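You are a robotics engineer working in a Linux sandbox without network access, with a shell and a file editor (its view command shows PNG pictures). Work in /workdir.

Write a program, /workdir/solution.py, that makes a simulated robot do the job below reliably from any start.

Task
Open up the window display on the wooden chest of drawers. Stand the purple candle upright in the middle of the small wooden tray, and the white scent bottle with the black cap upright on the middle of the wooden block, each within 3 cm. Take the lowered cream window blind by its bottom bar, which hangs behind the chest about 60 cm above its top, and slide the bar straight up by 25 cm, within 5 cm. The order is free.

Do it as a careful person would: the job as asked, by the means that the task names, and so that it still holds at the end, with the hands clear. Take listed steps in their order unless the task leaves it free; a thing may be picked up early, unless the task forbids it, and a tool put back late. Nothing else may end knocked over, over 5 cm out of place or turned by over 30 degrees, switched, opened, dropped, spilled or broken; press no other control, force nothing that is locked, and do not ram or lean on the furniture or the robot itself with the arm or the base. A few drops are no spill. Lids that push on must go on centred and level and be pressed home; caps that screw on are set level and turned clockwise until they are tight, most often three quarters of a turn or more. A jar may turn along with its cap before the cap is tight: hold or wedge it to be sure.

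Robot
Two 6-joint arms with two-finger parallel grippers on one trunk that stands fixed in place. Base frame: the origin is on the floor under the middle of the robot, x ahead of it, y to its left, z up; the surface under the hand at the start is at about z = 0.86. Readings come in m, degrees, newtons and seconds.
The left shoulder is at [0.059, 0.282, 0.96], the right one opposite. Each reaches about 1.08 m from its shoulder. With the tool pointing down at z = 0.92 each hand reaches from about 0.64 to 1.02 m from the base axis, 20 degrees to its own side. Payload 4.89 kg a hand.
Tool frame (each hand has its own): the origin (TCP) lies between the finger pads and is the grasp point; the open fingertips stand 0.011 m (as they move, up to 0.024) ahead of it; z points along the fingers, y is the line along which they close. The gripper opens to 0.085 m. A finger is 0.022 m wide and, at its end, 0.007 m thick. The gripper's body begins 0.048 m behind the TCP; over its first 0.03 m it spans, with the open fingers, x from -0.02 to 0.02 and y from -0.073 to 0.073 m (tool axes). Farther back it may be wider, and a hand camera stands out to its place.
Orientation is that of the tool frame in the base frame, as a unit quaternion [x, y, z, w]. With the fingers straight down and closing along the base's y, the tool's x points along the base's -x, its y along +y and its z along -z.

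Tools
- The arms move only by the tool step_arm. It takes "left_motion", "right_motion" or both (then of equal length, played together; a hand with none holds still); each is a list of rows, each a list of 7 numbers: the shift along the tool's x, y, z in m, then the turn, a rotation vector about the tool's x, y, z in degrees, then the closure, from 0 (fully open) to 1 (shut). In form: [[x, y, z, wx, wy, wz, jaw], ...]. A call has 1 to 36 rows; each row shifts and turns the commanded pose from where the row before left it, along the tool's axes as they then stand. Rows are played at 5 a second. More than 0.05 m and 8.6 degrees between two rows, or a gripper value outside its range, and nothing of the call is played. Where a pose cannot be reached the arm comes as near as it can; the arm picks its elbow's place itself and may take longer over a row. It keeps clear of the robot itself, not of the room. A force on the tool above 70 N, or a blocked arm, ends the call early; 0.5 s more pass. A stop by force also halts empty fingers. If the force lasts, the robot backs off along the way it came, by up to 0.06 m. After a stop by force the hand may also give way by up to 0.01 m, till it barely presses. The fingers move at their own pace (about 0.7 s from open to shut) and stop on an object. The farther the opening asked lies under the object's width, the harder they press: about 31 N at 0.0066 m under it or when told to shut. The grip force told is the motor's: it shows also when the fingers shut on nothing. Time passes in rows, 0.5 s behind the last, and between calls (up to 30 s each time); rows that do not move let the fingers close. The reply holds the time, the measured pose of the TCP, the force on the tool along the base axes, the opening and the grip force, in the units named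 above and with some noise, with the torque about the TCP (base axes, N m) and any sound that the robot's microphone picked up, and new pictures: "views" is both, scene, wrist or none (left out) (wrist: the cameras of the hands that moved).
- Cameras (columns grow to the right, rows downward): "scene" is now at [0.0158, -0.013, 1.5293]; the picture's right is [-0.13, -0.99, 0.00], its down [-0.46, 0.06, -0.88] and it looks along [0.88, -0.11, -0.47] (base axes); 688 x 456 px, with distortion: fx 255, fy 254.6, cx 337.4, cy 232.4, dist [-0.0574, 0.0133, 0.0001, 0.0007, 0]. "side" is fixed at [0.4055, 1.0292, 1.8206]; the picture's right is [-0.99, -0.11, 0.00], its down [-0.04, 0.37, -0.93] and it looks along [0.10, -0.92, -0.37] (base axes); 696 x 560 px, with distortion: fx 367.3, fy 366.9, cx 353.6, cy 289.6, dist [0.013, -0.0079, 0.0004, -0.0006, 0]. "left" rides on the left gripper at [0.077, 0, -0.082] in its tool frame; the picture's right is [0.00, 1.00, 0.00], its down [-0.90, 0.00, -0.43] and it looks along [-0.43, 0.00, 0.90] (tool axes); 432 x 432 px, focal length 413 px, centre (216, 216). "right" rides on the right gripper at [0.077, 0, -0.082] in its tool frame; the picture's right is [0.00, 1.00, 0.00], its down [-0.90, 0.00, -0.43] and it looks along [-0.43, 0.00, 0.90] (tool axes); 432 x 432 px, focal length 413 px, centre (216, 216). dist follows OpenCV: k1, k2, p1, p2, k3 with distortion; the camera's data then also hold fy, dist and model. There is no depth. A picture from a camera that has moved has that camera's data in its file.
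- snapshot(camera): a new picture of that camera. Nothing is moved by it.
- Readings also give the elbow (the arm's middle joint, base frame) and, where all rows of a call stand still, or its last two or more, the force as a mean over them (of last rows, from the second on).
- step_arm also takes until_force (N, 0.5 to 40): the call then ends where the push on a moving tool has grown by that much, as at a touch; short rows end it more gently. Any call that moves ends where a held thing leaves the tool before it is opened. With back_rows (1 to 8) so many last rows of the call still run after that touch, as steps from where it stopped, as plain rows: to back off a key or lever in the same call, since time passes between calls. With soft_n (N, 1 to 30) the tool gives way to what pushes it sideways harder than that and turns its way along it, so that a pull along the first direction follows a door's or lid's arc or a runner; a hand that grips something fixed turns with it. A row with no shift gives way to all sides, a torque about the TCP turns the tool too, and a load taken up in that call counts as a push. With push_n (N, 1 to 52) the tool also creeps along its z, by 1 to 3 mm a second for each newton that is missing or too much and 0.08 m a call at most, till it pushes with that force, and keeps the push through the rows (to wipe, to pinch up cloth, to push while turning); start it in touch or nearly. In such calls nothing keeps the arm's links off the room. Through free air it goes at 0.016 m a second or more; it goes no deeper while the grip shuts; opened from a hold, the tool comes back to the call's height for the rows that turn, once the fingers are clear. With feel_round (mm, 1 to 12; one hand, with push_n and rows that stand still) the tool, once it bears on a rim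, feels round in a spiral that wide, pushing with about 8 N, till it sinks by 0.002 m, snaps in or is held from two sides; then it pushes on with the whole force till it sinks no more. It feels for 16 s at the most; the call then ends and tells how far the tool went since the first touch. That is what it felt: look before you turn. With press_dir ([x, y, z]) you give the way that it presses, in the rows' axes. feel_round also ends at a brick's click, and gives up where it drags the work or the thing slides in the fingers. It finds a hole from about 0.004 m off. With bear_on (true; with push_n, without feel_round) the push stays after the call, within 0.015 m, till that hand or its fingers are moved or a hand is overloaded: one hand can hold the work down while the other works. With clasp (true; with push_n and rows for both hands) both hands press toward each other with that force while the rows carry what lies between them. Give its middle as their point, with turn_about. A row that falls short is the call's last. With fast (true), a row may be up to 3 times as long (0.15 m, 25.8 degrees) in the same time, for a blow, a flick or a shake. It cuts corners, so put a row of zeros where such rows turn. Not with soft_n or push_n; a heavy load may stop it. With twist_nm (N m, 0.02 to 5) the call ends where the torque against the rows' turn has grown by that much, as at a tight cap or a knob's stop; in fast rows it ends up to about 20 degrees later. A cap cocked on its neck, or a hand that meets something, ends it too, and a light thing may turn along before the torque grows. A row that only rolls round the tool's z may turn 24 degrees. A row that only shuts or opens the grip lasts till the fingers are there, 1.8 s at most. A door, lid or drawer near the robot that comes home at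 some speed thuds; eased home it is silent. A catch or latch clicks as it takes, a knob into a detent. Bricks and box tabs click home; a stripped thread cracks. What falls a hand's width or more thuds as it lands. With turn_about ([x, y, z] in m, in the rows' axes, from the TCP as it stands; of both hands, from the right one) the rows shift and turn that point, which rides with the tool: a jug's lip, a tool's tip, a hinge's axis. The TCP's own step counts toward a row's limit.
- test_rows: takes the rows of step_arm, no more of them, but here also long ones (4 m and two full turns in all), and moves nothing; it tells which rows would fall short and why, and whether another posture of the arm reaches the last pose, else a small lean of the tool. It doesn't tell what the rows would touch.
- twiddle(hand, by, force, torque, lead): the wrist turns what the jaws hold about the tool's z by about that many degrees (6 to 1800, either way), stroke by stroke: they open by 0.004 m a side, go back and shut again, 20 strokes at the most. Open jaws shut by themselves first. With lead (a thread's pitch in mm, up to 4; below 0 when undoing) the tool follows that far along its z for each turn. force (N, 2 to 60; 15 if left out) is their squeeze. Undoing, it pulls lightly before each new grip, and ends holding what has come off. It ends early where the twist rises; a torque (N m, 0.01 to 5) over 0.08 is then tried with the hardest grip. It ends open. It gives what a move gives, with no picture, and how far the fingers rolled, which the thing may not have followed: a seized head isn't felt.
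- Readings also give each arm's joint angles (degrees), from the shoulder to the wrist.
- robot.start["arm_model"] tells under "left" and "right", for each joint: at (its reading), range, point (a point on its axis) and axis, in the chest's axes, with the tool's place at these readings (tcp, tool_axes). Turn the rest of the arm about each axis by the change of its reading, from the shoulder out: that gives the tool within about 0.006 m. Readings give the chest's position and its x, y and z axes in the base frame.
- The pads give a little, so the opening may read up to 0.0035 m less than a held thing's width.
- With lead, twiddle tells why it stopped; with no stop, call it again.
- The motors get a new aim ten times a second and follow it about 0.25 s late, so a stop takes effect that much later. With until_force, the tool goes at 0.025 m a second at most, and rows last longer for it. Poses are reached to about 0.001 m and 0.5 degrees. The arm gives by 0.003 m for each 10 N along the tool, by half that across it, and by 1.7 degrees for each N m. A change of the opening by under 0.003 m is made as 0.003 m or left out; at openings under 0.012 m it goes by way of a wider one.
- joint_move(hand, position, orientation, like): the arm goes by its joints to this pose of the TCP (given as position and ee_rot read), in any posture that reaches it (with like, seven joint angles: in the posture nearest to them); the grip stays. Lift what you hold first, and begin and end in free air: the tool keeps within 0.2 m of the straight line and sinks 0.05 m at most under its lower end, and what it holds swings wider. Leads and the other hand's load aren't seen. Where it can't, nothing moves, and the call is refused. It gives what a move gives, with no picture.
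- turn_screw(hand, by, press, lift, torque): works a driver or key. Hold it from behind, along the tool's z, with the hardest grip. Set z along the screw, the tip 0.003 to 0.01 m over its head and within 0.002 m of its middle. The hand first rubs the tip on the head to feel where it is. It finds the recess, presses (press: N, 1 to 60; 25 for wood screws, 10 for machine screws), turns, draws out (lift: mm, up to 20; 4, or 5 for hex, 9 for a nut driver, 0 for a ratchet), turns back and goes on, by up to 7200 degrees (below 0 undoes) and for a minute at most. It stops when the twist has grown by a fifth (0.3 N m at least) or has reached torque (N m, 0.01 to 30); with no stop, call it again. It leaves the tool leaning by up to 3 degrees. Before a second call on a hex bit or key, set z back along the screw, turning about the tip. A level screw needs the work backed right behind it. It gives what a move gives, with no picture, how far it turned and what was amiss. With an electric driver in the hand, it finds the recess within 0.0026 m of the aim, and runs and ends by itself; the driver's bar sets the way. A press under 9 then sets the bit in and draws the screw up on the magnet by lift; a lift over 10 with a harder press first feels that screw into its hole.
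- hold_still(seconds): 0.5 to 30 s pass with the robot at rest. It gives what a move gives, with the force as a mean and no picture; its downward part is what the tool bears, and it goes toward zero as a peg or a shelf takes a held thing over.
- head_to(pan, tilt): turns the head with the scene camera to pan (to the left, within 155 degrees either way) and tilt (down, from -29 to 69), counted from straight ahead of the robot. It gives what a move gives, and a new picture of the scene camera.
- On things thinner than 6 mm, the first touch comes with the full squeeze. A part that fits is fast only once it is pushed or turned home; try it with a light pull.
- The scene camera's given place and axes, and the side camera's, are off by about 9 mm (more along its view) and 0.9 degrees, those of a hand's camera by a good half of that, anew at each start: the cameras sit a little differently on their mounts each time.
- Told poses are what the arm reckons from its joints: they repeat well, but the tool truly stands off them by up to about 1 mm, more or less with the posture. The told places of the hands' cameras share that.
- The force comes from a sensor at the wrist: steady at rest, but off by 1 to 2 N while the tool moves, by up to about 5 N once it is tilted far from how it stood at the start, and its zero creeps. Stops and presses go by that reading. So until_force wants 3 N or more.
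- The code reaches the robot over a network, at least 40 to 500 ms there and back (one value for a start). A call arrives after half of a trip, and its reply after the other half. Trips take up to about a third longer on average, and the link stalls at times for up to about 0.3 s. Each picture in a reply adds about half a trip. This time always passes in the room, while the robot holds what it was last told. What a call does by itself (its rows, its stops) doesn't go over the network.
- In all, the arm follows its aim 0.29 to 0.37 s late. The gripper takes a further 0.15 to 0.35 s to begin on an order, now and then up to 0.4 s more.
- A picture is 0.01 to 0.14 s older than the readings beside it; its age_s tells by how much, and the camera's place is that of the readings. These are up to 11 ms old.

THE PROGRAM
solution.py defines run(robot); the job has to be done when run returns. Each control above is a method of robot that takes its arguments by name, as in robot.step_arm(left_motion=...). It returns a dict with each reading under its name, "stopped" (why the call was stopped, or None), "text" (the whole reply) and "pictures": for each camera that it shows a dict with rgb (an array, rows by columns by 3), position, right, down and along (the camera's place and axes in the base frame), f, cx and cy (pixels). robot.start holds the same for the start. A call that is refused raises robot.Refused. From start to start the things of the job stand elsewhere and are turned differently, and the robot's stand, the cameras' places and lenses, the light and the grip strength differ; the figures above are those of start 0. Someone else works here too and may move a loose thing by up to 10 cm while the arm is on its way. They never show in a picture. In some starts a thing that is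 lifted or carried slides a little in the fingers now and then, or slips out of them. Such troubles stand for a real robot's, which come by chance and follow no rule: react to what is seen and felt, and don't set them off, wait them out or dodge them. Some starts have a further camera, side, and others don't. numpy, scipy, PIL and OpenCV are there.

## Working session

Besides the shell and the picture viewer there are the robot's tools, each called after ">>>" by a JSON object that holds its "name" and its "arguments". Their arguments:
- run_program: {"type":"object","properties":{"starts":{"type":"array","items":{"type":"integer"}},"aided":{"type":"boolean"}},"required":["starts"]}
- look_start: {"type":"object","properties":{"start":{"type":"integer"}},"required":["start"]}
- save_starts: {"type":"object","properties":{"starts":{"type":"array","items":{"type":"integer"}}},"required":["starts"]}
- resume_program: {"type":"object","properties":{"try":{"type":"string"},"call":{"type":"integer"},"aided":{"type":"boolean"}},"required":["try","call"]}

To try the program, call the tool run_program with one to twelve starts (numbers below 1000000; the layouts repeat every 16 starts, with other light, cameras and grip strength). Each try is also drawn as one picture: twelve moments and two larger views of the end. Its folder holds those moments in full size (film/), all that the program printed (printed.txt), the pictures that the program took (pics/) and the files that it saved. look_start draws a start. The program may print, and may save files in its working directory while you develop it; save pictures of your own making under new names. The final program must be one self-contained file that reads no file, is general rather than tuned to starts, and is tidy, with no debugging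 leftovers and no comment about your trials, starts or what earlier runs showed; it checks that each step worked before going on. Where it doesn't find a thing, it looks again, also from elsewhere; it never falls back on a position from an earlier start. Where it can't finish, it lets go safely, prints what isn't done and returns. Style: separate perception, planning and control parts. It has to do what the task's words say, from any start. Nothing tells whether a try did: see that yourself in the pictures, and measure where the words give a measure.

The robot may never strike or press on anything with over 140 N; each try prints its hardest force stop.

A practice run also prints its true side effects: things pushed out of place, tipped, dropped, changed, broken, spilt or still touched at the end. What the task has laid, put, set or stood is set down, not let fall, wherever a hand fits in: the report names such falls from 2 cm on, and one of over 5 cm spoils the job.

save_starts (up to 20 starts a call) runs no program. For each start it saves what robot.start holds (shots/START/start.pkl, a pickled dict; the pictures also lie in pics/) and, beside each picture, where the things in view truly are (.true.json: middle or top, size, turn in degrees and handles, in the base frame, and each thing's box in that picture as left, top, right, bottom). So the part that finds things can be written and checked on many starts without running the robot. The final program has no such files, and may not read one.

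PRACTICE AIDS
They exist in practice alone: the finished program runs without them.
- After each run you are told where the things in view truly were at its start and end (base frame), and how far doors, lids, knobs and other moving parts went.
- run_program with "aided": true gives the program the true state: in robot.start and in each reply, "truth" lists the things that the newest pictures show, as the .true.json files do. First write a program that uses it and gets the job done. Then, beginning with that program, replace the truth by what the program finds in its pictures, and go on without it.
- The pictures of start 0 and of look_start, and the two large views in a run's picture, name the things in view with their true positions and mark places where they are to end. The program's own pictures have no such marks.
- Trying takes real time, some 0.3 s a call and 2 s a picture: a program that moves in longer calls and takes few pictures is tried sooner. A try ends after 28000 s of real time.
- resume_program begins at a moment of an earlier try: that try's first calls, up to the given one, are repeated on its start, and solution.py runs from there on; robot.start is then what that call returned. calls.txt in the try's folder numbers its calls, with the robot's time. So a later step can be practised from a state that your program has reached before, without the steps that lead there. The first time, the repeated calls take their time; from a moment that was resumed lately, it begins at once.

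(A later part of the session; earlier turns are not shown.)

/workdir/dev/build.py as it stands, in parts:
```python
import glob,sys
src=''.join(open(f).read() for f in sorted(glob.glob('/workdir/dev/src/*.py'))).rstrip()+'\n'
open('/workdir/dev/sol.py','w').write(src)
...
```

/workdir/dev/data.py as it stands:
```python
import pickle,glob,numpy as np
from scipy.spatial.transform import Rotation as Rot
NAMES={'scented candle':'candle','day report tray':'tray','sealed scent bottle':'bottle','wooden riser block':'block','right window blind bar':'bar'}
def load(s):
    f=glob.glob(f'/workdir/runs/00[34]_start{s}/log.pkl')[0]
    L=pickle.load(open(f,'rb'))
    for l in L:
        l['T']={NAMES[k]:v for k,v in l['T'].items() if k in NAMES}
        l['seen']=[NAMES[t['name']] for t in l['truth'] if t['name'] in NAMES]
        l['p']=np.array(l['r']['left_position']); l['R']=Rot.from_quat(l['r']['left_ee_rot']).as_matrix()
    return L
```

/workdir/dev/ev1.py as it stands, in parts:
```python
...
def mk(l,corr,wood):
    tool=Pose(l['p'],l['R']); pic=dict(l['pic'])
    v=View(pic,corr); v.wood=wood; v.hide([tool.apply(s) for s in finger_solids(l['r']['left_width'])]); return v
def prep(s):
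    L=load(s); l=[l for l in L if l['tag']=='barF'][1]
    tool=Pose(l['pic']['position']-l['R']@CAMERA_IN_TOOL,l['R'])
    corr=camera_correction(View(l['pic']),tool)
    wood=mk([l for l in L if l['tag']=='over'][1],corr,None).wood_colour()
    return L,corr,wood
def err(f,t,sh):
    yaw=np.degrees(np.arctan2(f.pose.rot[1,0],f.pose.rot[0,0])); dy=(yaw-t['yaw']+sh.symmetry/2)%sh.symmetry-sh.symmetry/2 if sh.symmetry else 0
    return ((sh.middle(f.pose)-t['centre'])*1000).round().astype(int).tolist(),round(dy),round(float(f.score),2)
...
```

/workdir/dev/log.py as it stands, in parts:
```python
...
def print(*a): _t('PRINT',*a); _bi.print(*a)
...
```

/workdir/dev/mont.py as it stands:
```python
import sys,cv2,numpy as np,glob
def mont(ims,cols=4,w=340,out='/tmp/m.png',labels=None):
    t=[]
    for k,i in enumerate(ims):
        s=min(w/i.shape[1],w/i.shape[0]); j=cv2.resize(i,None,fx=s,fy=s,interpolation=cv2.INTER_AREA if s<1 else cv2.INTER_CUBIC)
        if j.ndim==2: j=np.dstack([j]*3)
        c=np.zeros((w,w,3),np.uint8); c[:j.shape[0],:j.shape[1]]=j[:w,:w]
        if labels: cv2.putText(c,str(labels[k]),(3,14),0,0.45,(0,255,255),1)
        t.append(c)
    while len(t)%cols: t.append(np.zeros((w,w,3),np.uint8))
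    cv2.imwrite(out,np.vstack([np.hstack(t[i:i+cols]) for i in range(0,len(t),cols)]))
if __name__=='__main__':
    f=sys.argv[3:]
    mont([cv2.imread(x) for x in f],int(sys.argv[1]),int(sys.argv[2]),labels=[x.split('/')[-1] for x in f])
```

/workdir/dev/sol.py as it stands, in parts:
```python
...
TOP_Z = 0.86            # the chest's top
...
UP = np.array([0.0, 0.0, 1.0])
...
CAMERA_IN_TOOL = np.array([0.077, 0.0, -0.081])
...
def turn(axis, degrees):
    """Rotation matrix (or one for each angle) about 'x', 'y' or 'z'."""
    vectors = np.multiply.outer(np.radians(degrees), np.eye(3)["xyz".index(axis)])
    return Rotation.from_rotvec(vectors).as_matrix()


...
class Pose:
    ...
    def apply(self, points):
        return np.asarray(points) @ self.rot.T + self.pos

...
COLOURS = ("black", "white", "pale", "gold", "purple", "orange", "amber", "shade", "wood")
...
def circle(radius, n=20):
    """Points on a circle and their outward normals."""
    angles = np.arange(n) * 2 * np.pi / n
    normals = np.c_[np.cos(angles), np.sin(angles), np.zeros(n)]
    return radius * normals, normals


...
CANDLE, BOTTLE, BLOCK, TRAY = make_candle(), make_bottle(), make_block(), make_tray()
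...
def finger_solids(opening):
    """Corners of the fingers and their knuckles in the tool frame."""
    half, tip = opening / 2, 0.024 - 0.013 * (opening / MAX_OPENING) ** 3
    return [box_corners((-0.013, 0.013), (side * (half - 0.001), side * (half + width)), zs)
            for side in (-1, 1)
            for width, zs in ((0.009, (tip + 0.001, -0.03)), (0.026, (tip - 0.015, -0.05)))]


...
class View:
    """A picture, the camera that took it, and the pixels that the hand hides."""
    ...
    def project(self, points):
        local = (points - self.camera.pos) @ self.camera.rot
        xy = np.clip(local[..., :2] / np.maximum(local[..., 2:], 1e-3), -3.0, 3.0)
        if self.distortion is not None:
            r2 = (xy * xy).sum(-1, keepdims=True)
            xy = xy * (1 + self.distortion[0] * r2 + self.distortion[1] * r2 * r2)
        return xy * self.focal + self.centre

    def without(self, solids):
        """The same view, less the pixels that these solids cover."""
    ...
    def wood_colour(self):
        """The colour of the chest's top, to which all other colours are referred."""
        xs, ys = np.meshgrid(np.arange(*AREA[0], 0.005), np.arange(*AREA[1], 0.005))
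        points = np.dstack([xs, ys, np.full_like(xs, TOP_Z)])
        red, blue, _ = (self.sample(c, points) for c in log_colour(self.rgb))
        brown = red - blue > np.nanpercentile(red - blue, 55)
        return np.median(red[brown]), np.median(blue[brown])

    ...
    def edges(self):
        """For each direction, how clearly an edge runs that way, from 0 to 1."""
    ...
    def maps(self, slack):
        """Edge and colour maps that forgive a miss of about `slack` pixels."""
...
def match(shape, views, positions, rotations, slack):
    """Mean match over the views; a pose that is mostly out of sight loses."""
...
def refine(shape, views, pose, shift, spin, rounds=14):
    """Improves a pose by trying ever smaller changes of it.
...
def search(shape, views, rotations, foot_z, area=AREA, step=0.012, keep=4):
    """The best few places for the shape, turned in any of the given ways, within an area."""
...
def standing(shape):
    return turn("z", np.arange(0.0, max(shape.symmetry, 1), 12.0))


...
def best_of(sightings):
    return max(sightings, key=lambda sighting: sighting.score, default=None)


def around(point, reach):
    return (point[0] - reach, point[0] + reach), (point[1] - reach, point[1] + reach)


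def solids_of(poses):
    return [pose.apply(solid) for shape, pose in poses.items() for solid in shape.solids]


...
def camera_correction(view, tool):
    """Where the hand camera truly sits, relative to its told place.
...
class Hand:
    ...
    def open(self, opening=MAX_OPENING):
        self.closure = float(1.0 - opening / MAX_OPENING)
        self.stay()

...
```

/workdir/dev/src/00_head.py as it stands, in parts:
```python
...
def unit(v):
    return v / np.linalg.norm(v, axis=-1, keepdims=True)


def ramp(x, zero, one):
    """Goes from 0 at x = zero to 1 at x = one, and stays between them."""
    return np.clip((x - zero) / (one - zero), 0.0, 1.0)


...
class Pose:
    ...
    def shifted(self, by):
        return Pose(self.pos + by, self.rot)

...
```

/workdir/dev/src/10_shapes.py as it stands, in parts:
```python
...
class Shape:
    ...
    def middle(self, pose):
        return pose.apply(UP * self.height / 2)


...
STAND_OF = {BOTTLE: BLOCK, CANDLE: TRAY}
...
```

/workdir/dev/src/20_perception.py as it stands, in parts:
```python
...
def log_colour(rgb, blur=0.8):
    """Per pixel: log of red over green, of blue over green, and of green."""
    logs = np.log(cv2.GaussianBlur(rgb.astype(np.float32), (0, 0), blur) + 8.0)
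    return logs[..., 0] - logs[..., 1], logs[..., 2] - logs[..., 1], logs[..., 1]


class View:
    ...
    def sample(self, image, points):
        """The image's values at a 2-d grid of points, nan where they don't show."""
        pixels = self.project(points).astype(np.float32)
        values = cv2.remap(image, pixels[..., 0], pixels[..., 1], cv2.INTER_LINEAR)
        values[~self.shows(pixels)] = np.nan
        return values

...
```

View /tmp/m.png

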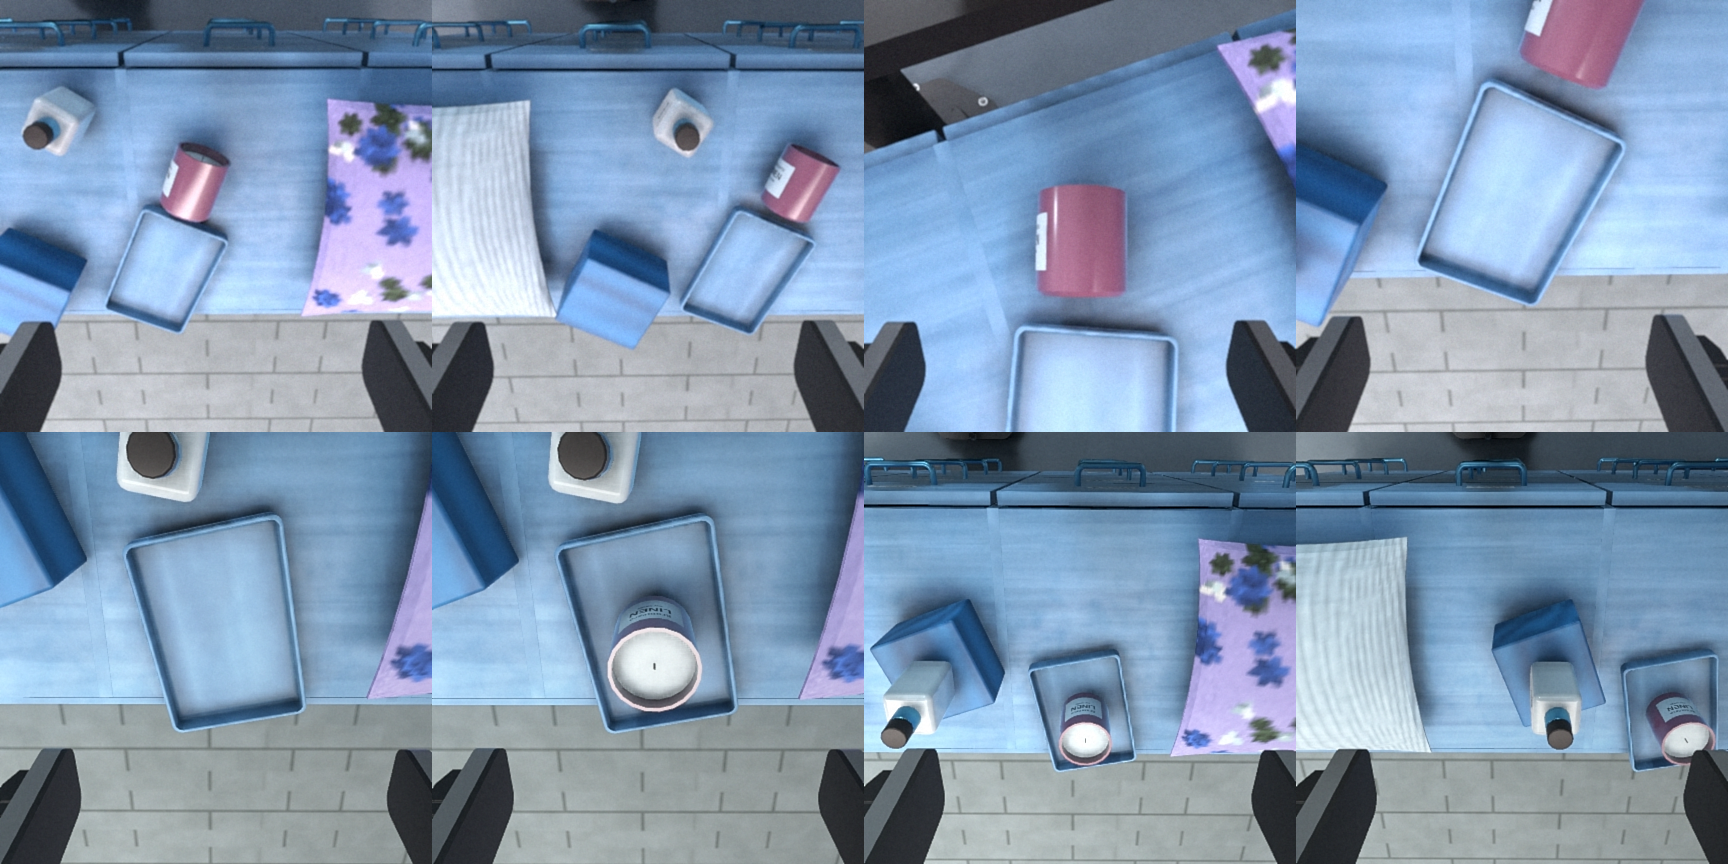

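```bash
cd /workdir && grep -B1 "find_stand tray" runs/005_start3/trace.txt | cut -c1-150 | head -40; python3 -c "
import pickle,sys
sys.path.insert(0,'dev')
from mont import mont
a=pickle.load(open('runs/005_start0/log.pkl','rb')); b=pickle.load(open('runs/005_start3/log.pkl','rb'))
ims=[a[i]['pics']['scene']['rgb'][60:330,170:520,::-1] for i in (8,16,19)]+[b[i]['pics']['scene']['rgb'][60:330,170:520,::-1] for i in (8,11,17)]
mont(ims,3,560)
"
```

```text
      scores [0.72, 0.53, 0.52, 0.51]
  find_stand tray -> P([0.644  0.3242 0.86  ] yaw 11 tilt 0 az 0) (1.3s)
--
      scores [0.73, 0.73, 0.48, 0.54]
  find_stand tray -> P([0.6435 0.3244 0.86  ] yaw 11 tilt 0 az 0) (0.2s)
--
      scores [0.39, 0.38, 0.42, 0.36]
  find_stand tray -> None (0.3s)
--
      scores [0.45, 0.39, 0.37, 0.41]
  find_stand tray -> None (0.3s)
--
      scores [0.54, 0.5, 0.39, 0.41]
  find_stand tray -> P([0.6387 0.3358 0.86  ] yaw 15 tilt 0 az 0) (0.1s)
--
      scores [0.47, 0.45, 0.46, 0.46]
  find_stand tray -> None (0.1s)
--
      scores [0.53, 0.5, 0.53, 0.51]
  find_stand tray -> P([0.2623 0.1055 0.86  ] yaw 89 tilt 0 az 0) (1.3s)
--
      scores [0.44, 0.44, 0.41, 0.39]
  find_stand tray -> None (0.2s)
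--
      scores [0.52, 0.51, 0.49, 0.51]
  find_stand tray -> P([0.2617 0.2929 0.86  ] yaw 91 tilt 0 az 0) (1.1s)
--
      scores [0.52, 0.43, 0.46, 0.48]
  find_stand tray -> P([0.2239 0.3973 0.86  ] yaw 90 tilt 0 az 0) (0.2s)
--
      scores [0.41, 0.41, 0.39, 0.4]
  find_stand tray -> None (0.3s)
--
      scores [0.53, 0.51, 0.49, 0.51]
  find_stand tray -> P([0.2623 0.2971 0.86  ] yaw 92 tilt 0 az 0) (1.3s)
--
      scores [0.51, 0.45, 0.47, 0.45]
  find_stand tray -> P([0.2234 0.4025 0.86  ] yaw 92 tilt 0 az 0) (0.2s)
--
      scores [0.4, 0.41, 0.38, 0.41]
```

View /tmp/m.png

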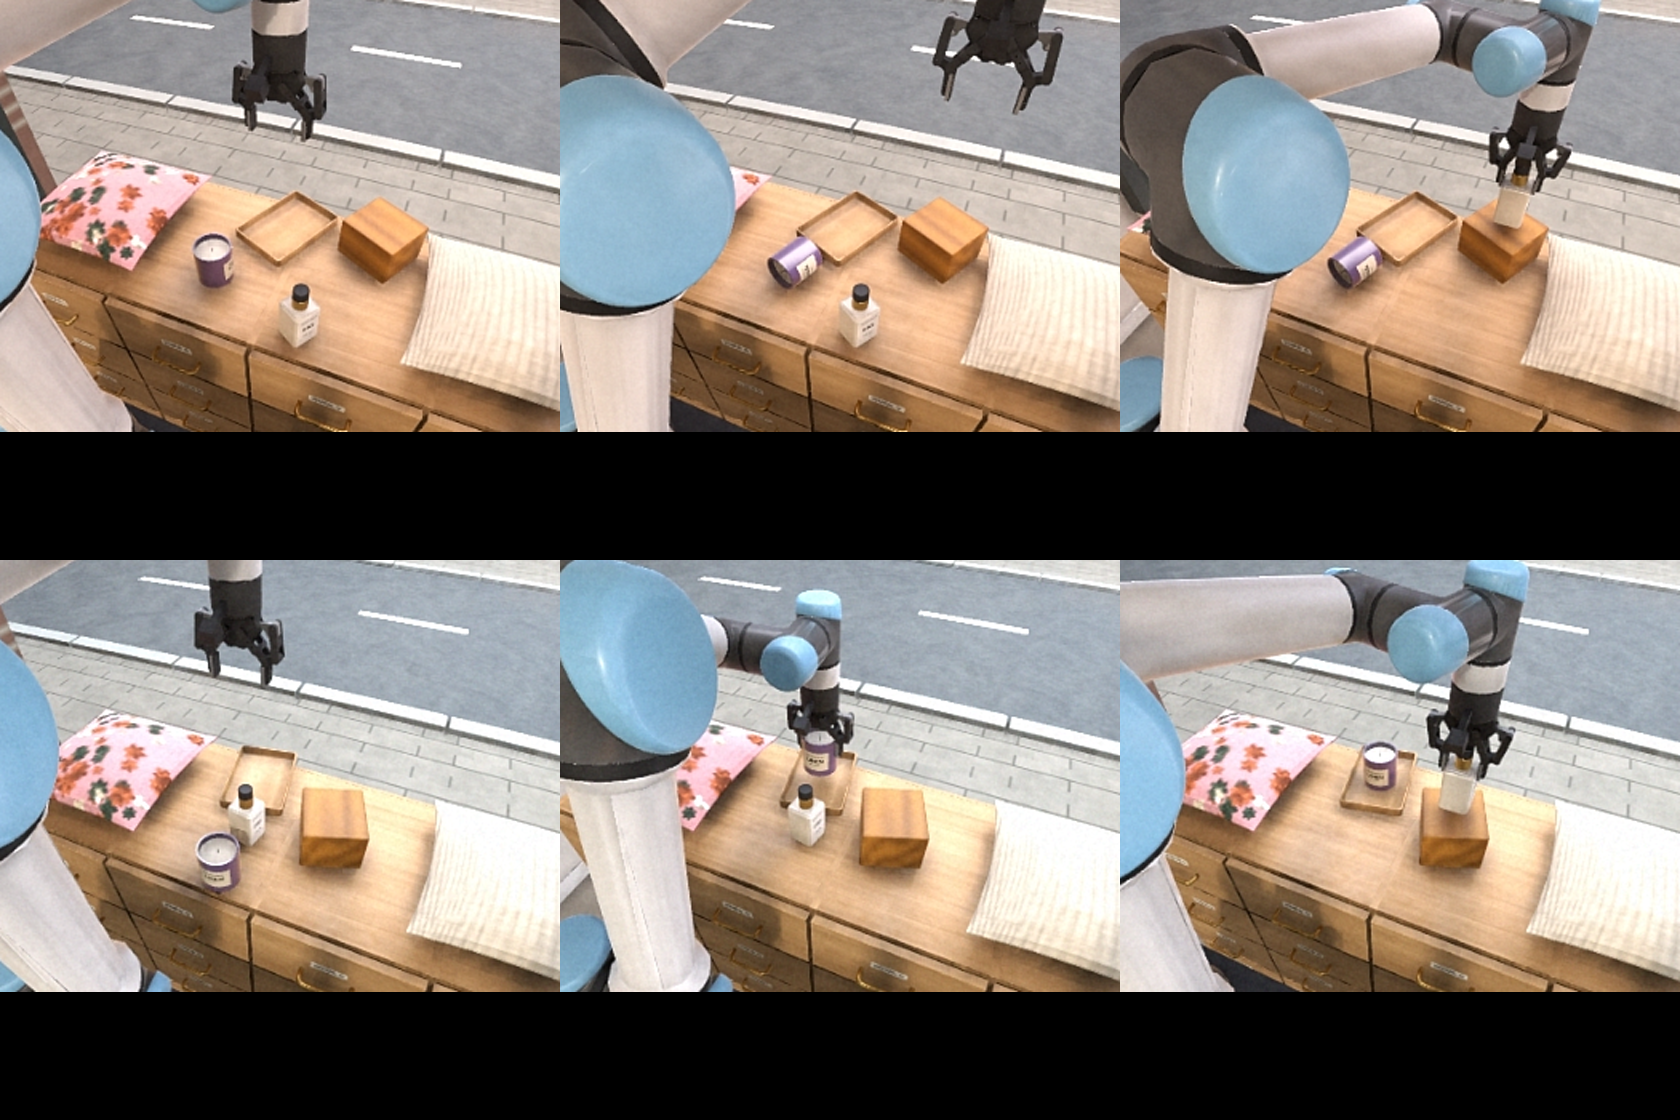

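```bash
cd /workdir && cat > dev/off.py <<'E'
import sys,pickle,glob,importlib,time
sys.path.insert(0,'/workdir/dev')
from sol import *
from mont import mont
from data import NAMES
np.set_printoptions(precision=4,suppress=True,linewidth=200)
SH={'candle':CANDLE,'bottle':BOTTLE,'block':BLOCK,'tray':TRAY}
class Run:
    def __init__(s,name):
        s.L=pickle.load(open(f'/workdir/runs/{name}/log.pkl','rb')); s.corr=None; s.wood=None
        s.corr=camera_correction(View(s.pic(0)),s.tool(0))
        dn=[i for i,l in enumerate(s.L) if 'left' in l['pics'] and s.tool(i).rot[2,2]<-.95][:2]
        s.wood=np.mean([s.view(i).wood_colour() for i in dn],axis=0)
    def tool(s,i):
        r=s.L[i]['r']; return Pose(np.array(r['left_position']),Rotation.from_quat(r['left_ee_rot']).as_matrix())
    def pic(s,i): return dict(s.L[i]['pics']['left'],position=s.tool(i).apply(CAMERA_IN_TOOL))
    def view(s,i):
        if 'left' not in s.L[i]['pics']:
            v=View(s.L[i]['pics']['scene']); v.wood=v.wood_colour(); return v
        v=View(s.pic(i),s.corr); v.wood=s.wood
        return v.without([s.tool(i).apply(x) for x in finger_solids(s.L[i]['r']['left_width'])])
    def truth(s,i):
        T={}
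        for l in s.L[:i+1]:
            for t in l['r'].get('truth',[]):
                if t['name'] in NAMES: T[NAMES[t['name']]]=t
        return T
def tpose(t,sh): return Pose(np.array(t['centre'])-UP*sh.height/2,turn('z',t['yaw']))
def draw(v,items,z=2,img=None):
    im=cv2.resize((v.rgb[...,::-1] if img is None else np.dstack([(img*255).clip(0,255).astype(np.uint8)]*3)).copy(),None,fx=z,fy=z,interpolation=cv2.INTER_CUBIC)
    im[cv2.resize(v.clear,None,fx=z,fy=z,interpolation=0)==0]//=2
    for sh,p in items:
        for u in v.project(p.apply(sh.edges[:,:3])): cv2.circle(im,tuple(((u+.5)*z).astype(int).tolist()),1,(0,255,0),-1)
        for u in v.project(p.apply(sh.spots[:,:3])): cv2.circle(im,tuple(((u+.5)*z).astype(int).tolist()),1,(0,0,255),-1)
    return im
def fp(p): return None if p is None else f'{p.pos} yaw {np.degrees(np.arctan2(p.rot[1,0],p.rot[0,0])):.0f} tilt {p.tilt:.0f} az {np.degrees(np.arctan2(p.rot[1,2],p.rot[0,2])):.0f}'
E
cat > /tmp/a.py <<'E'
import sys; sys.path.insert(0,'/workdir/dev')
from off import *
R=Run('005_start3'); print(R.truth(12)['candle'], R.wood)
ims=[]
v=R.view(12); T=R.truth(12); p=tpose(T['tray'],TRAY)
v=v.without(solids_of({CANDLE:tpose(T['candle'],CANDLE)}))
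print(match(TRAY,[v],p.pos[None],p.rot[None],.001), refine(TRAY,[v],p,(.003,.003,0),(0,0,2)).score)
e,c=v.maps(0)
ims+=[draw(v,[(TRAY,p)]),draw(v,[],img=e.max(0)),draw(v,[],img=c[COLOURS.index('wood')]),draw(v,[],img=c[COLOURS.index('shade')])]
v=R.view(8); print(v.wood); e,c=v.maps(0)
f=best_of(search(TRAY,[v],standing(TRAY),TOP_Z,around(p.pos,.05))); print(fp(f.pose),f.score)
cr=lambda im: im[300:700,700:1100]
ims+=[cr(draw(v,[(TRAY,f.pose)],z=3)),cr(draw(v,[],3,img=e.max(0))),cr(draw(v,[],3,img=c[COLOURS.index('wood')])),cr(draw(v,[],3,img=c[COLOURS.index('shade')]))]
mont(ims,4,450)
E
python3 /tmp/a.py
```

```text
{'name': 'scented candle', 'centre': [0.642, 0.324, 0.906], 'size': [0.076, 0.074, 0.085], 'yaw': -84.0, 'tilt': 0, 'foot_top_z': [0.864, 0.949]} [ 0.2115 -0.2907]
[0.6626] 0.7000389144221685
(np.float32(0.24538863), np.float32(-0.3017948))
[0.6233 0.3099 0.86  ] yaw 25 tilt 0 az 0 0.34646649907410376
```

View /tmp/m.png

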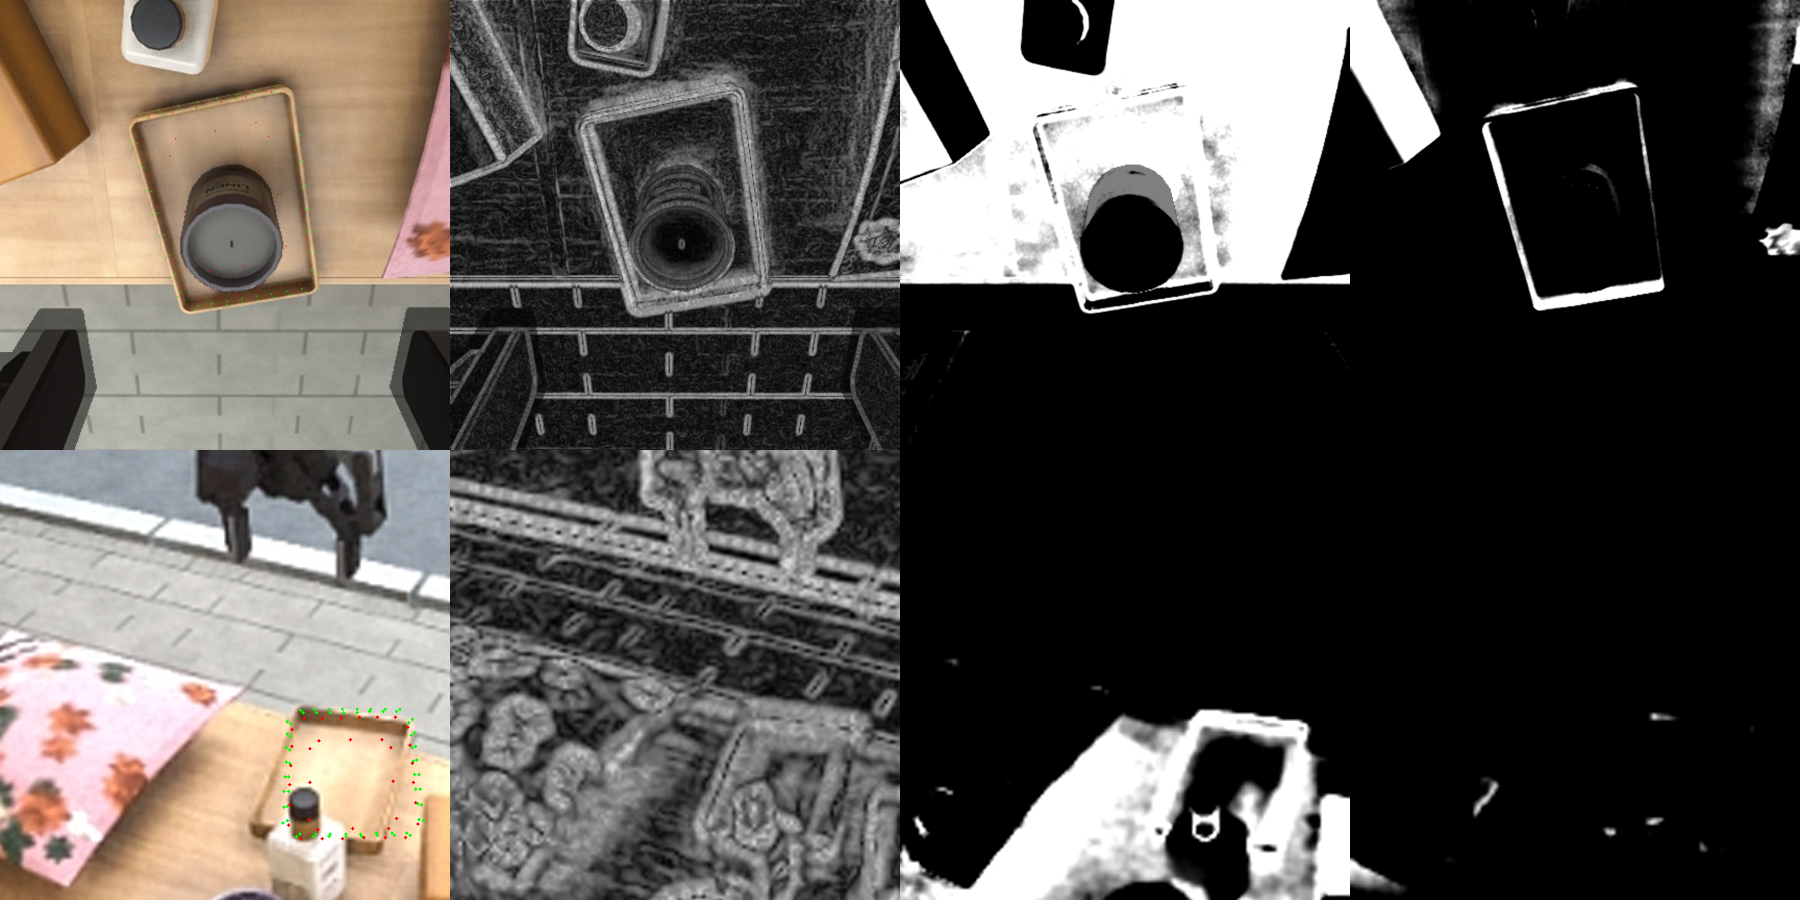

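```bash
cd /workdir && cat > /tmp/a.py <<'E'
import sys; sys.path.insert(0,'/workdir/dev')
from off import *
from data import load
ims=[];lab=[]
for s in (0,1,2,3,5,10,11,12):
    for l in load(s):
        if l['tag']=='above' and l['cam']!='scene': ims.append(l['pic']['rgb'][...,::-1].copy()); lab.append(f"{s} {l['p']}")
mont(ims,6,290,labels=lab)
E
python3 /tmp/a.py
```

```text
(no output)
```

View /tmp/m.png

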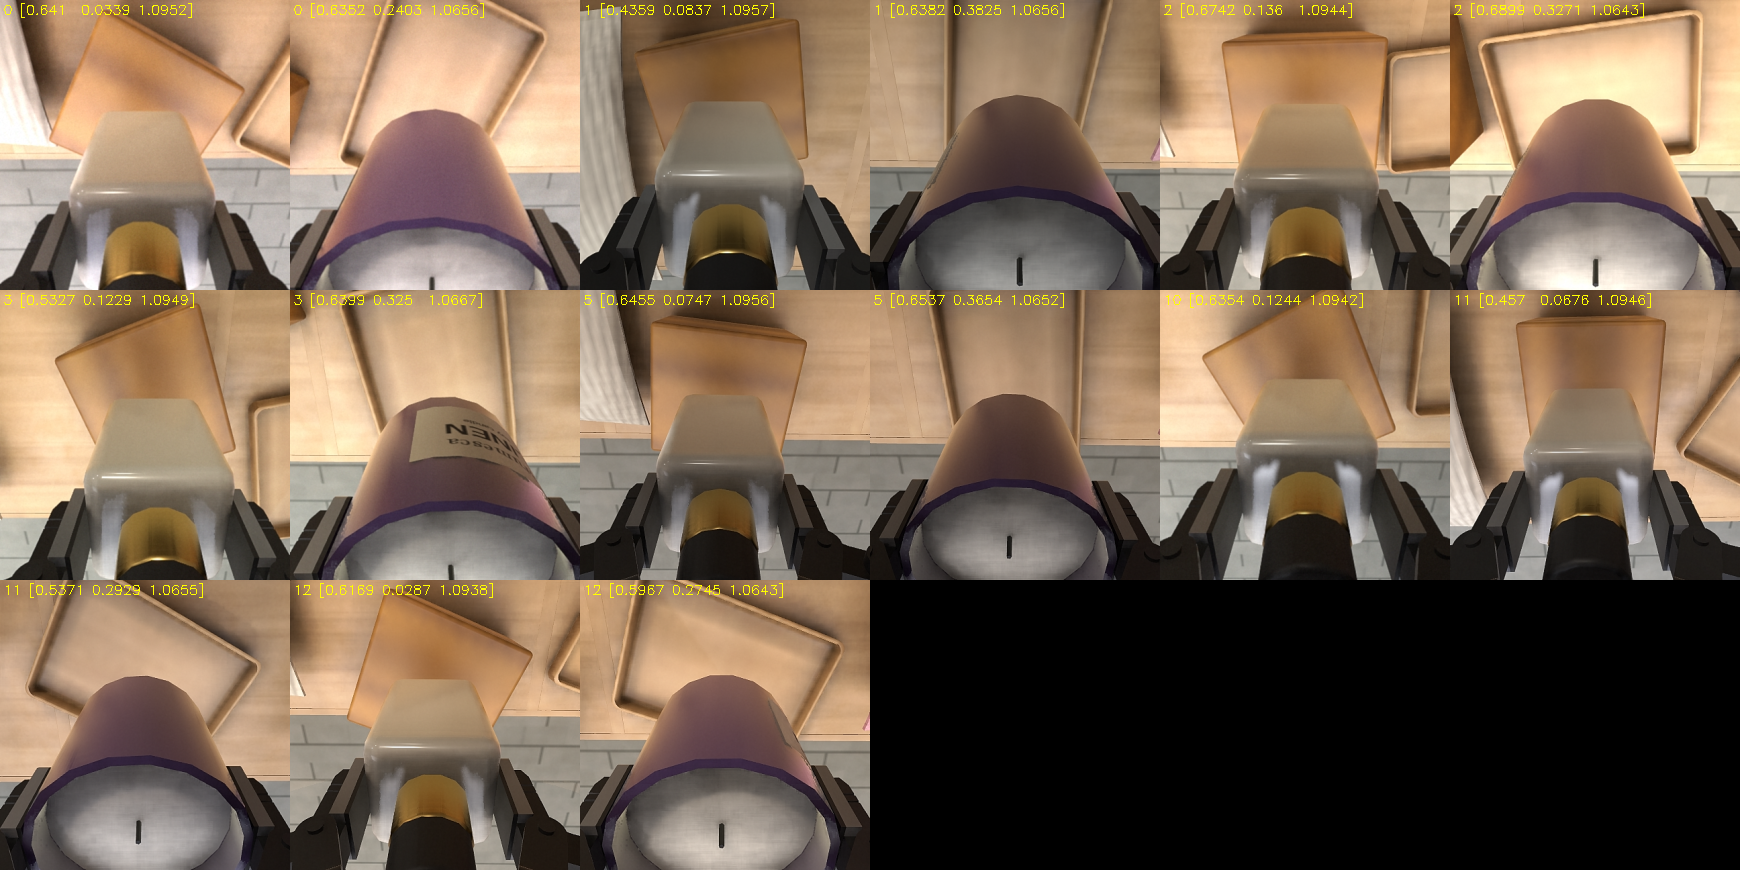

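```bash
cd /workdir && sed -i 's/v=View(pic,corr); v.wood=wood; v.hide(\(.*\)); return v/v=View(pic,corr); v.wood=wood; return v.without(\1)/' dev/ev1.py && python3 - <<'E'
import pickle
s=pickle.load(open('shots/0/start.pkl','rb')); print(s['arm_model']['left']['range'])
E
cat > /tmp/a.py <<'E'
import sys; sys.path.insert(0,'/workdir/dev')
from ev1 import *
from off import tpose,draw,fp,mont
ims=[]
for s in range(16):
    L,corr,wood=prep(s); k=0; out=f'{s}'
    for l in L:
        if l['tag']=='target': n=['bottle','candle'][k]; k+=1
        if l['tag'] in('above',) and l['cam']!='scene':
            sh=SH[n]; t=l['T'][n]; v=mk(l,corr,wood); tool=Pose(l['p'],l['R'])
            yaw=np.degrees(np.arctan2(tool.rot[1,0],tool.rot[0,0]))
            guess=Pose(tool.pos-UP*{'bottle':.09,'candle':.06}[n],turn('z',yaw))
            f=refine(sh,[v],guess,(.002,.002,.005),(0,0,0))
            sl=(sh.middle(guess)-t['centre'])[2]*1000
            st=STAND_OF[sh]; w=v.without(solids_of({sh:f.pose})); tp=tpose(l['T'][st.name],st)
            g=refine(st,[w],tp.shifted(np.array([.004,-.004,0])),(.004,.004,0),(0,0,2))
            out+=f' | {n} slide {sl:.0f} tilt {t["tilt"]} {err(f,t,sh)} stand {err(g,l["T"][st.name],st)}'
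            ims.append(draw(v,[(sh,f.pose),(st,g.pose)],1))
    print(out)
mont(ims[:12],4,432)
E
python3 /tmp/a.py
```

```text
[[-170.0, 170.0], [-95.0, 112.0], [0.0, 0.0], [2.0, 164.0], [-66.0, 273.0], [-170.0, 170.0], [-175.0, 175.0]]
0 | bottle slide 1 tilt 0 ([2, -1, -2], 0, 0.4) stand ([-2, -1, 0], 0, 0.6) | candle slide 0 tilt 1 ([6, -2, -9], 0, 0.31) stand ([-1, -2, 0], 0, 0.52)
1 | bottle slide 1 tilt 0 ([2, -1, -1], 0, 0.51) stand ([0, -1, 0], 0, 0.74) | candle slide 1 tilt 1 ([3, -1, -6], 0, 0.29) stand ([19, -2, 0], 0, 0.46)
2 | bottle slide 0 tilt 0 ([3, -1, -1], -1, 0.4) stand ([2, 2, 0], 0, 0.64) | candle slide 1 tilt 0 ([4, -1, -2], 0, 0.34) stand ([-1, -1, 0], 1, 0.59)
3 | bottle slide 1 tilt 0 ([2, 0, -2], 0, 0.44) stand ([0, 0, 0], 0, 0.71) | candle slide 1 tilt 1 ([5, 2, -11], 0, 0.28) stand ([6, 0, 0], 0, 0.48)
4 | bottle slide 0 tilt 1 ([6, 0, -13], 0, 0.45) stand ([-1, -2, 0], -1, 0.65)
5 | bottle slide 1 tilt 0 ([4, 1, -6], 0, 0.5) stand ([-1, 0, 0], 0, 0.63) | candle slide 1 tilt 0 ([6, 3, -13], 0, 0.36) stand ([16, 0, 0], -1, 0.53)
6 | bottle slide 1 tilt 1 ([2, -1, 0], -1, 0.42) stand ([0, -2, 0], 0, 0.65) | candle slide 0 tilt 0 ([3, -1, -3], 0, 0.28) stand ([0, -2, 0], 0, 0.37)
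7 | bottle slide 0 tilt 0 ([5, -2, -12], 0, 0.46) stand ([1, -1, 0], 0, 0.69)
8 | bottle slide 1 tilt 1 ([4, 0, -8], 0, 0.49) stand ([-2, -2, 0], 0, 0.68) | candle slide 1 tilt 0 ([4, 0, -7], 0, 0.32) stand ([-2, -2, 0], -1, 0.71)
9 | bottle slide 1 tilt 1 ([2, -1, -1], 0, 0.54) stand ([-1, -1, 0], -1, 0.72) | candle slide 0 tilt 1 ([4, -2, -5], 0, 0.41) stand ([0, -1, 0], 0, 0.72)
10 | bottle slide 9 tilt 1 ([0, 1, -1], 0, 0.52) stand ([1, 1, 0], -1, 0.64)
11 | bottle slide 6 tilt 0 ([1, 1, 0], 0, 0.56) stand ([0, 1, 0], 0, 0.75) | candle slide 2 tilt 0 ([5, 0, -14], 0, 0.41) stand ([-1, 1, 0], -1, 0.68)
12 | bottle slide 1 tilt 0 ([3, -1, -9], 0, 0.5) stand ([0, -2, 0], -1, 0.69) | candle slide 1 tilt 0 ([5, -3, -10], 0, 0.42) stand ([-1, -1, 0], 1, 0.7)
13 | bottle slide -0 tilt 1 ([4, 0, -11], 0, 0.51) stand ([0, 2, 0], 0, 0.72) | candle slide 0 tilt 0 ([6, -1, -17], 0, 0.41) stand ([17, -1, 0], 0, 0.48)
14 | candle slide 1 tilt 0 ([3, 0, -10], 0, 0.28) stand ([0, -1, 0], 0, 0.67)
15
```

View /tmp/m.png

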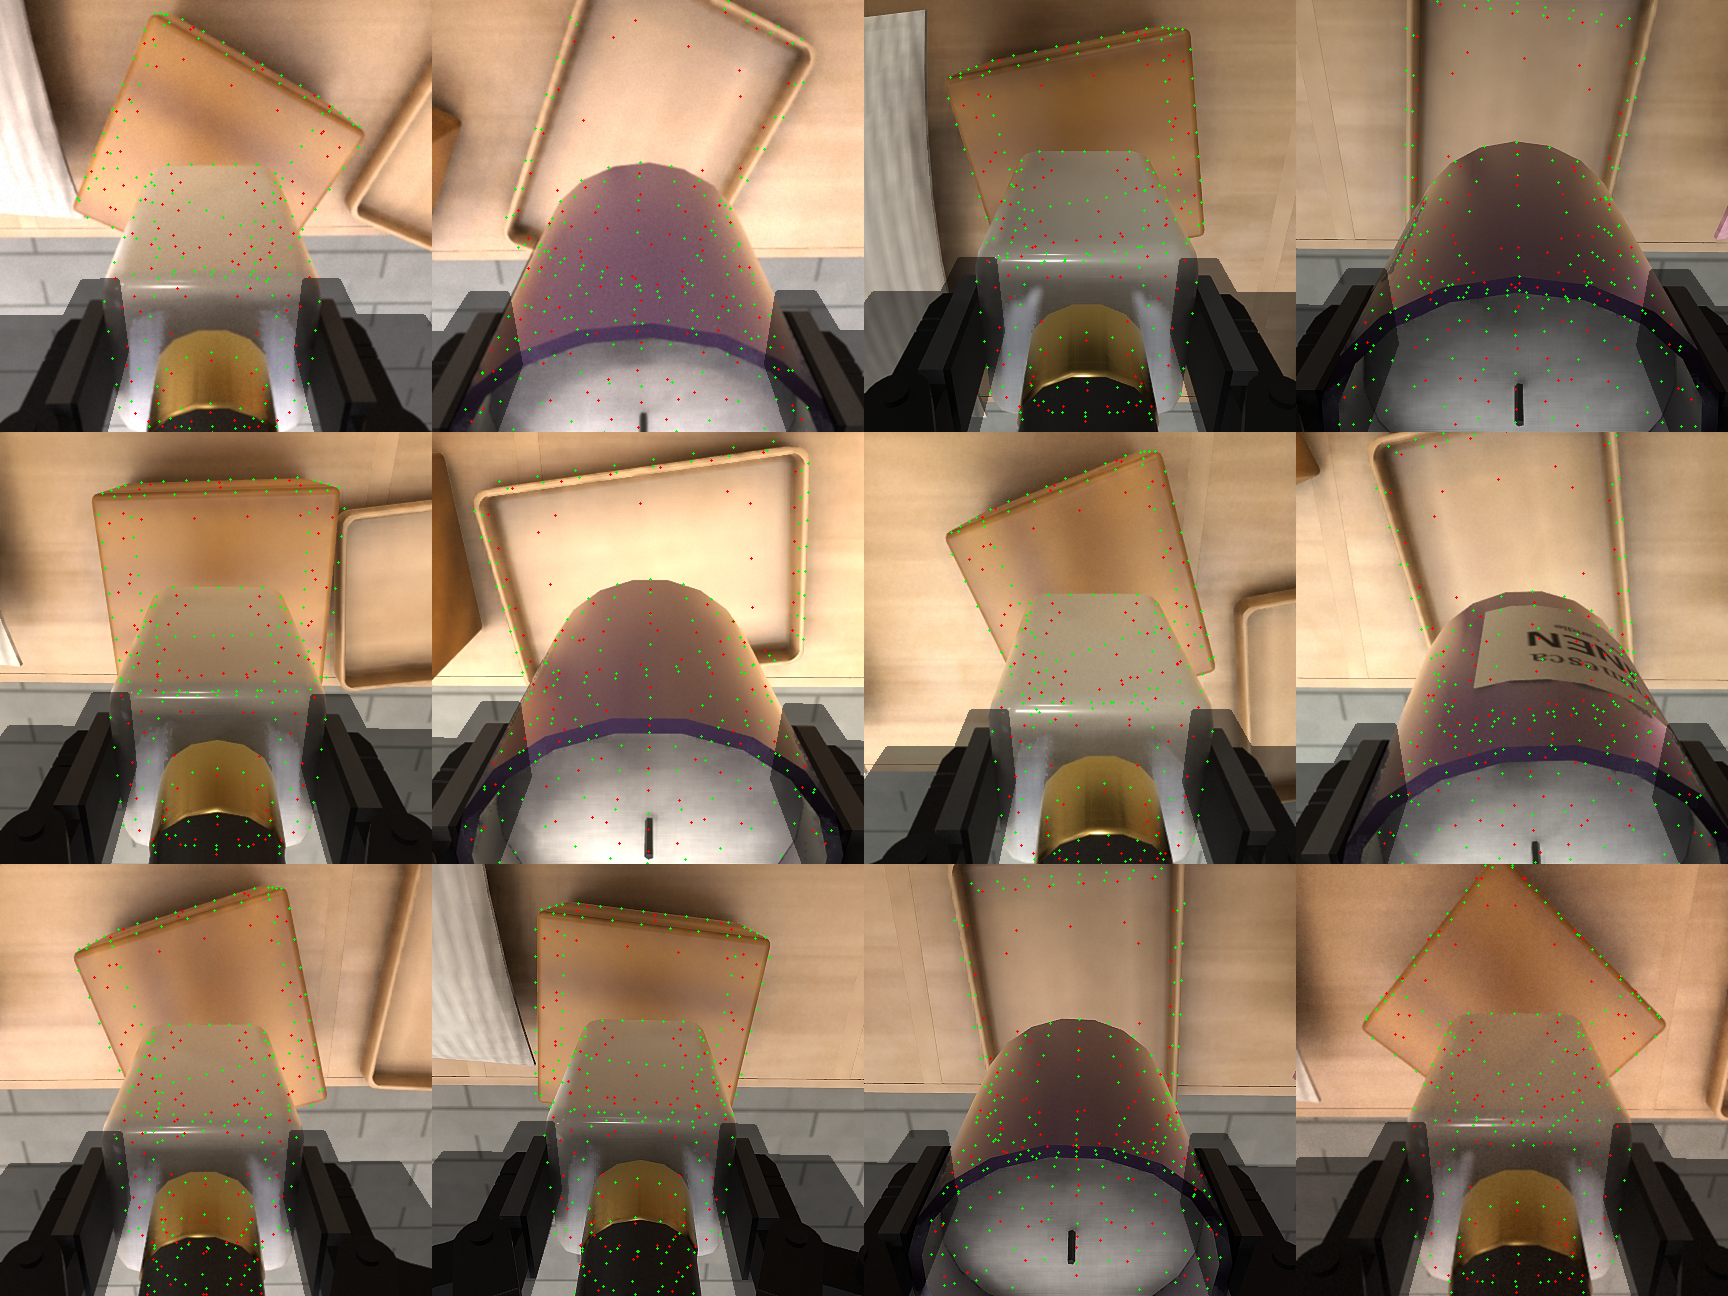

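```bash
cd /workdir && cat > /tmp/a.py <<'E'
import sys; sys.path.insert(0,'/workdir/dev')
from ev1 import *
from off import tpose,draw,fp,mont,Run
def rel(v):
    red,blue,light=log_colour(v.rgb); red=red-v.wood[0]; blue=blue-v.wood[1]
    wood=ramp(abs(red),.14,.08)*ramp(abs(blue),.17,.1)
    return red,blue,light-np.median(light[wood>.5])
def st(v,pts,sel=None):
    x=np.array([v.sample(c.astype(np.float32),pts[None])[0] for c in rel(v)]).T; x=x[~np.isnan(x).any(1)]
    if sel: x=x[sel(x)]
    return x
A={k:[] for k in('wall','rim','pink','wax','lying')}
for s in range(16):
    L,corr,wood=prep(s)
    for l in [l for l in L if l['tag']=='over']:
        v=mk(l,corr,wood); f=refine(CANDLE,[v],tpose(l['T']['candle'],CANDLE),(.004,.004,0),(0,0,0)); p=f.pose
        if f.score>.5:
            c,n=circle(.038,40); e=unit(v.camera.pos-p.pos); k=(n@e)>.25
            if k.any(): A['wall'].append(st(v,p.apply(np.vstack([c[k]+z*UP for z in(.02,.04,.06,.075)]))))
            A['rim'].append(st(v,p.apply(circle(.0365,40)[0]+.085*UP))); A['wax'].append(st(v,p.apply(circle(.02,40)[0]+.073*UP)))
        H=L[0]['T']['bar']['handles'][0]
        g=np.array([[H[0]-.15+a,H[1]+.26+b,.95] for a in np.arange(-.1,.1,.005) for b in np.arange(0,.1,.005)])
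        A['pink'].append(st(v,g,lambda x:(x[:,1]+x[:,0]>.15)&(x[:,1]>.1)))
R=Run('005_start0')
for i in (13,14,21,23):
    v=R.view(i); A['lying'].append(st(v,np.array([[.472+a,.294+b,.93] for a in np.arange(-.03,.03,.003) for b in np.arange(-.01,.02,.003)])))
for k,x in A.items():
    x=np.vstack(x); print(k,len(x)); print(np.percentile(np.c_[x,x[:,1]-x[:,0]],[5,25,50,75,95],axis=0).T.round(2))
E
python3 /tmp/a.py
```

```text
wall 2224
[[-0.2  -0.18 -0.07  0.04  0.07]
 [ 0.09  0.18  0.25  0.33  0.43]
 [-0.76 -0.52 -0.21  0.04  0.38]
 [ 0.08  0.2   0.33  0.46  0.53]]
rim 2551
[[-0.19 -0.15 -0.04 -0.01  0.02]
 [ 0.31  0.36  0.4   0.46  0.52]
 [-0.67 -0.5  -0.35  0.08  0.33]
 [ 0.37  0.44  0.49  0.53  0.56]]
pink 458
[[-0.07  0.02  0.05  0.06  0.07]
 [ 0.29  0.33  0.34  0.34  0.34]
 [ 0.06  0.09  0.12  0.15  0.25]
 [ 0.27  0.28  0.29  0.31  0.36]]
wax 2560
[[-0.23 -0.2  -0.2  -0.19 -0.17]
 [ 0.23  0.24  0.25  0.26  0.27]
 [ 0.1   0.21  0.3   0.38  0.45]
 [ 0.4   0.43  0.45  0.46  0.49]]
lying 740
[[-0.18 -0.1  -0.02  0.01  0.03]
 [ 0.34  0.51  0.62  0.67  0.69]
 [-0.61 -0.5  -0.36 -0.09  0.31]
 [ 0.5   0.61  0.65  0.66  0.68]]
```

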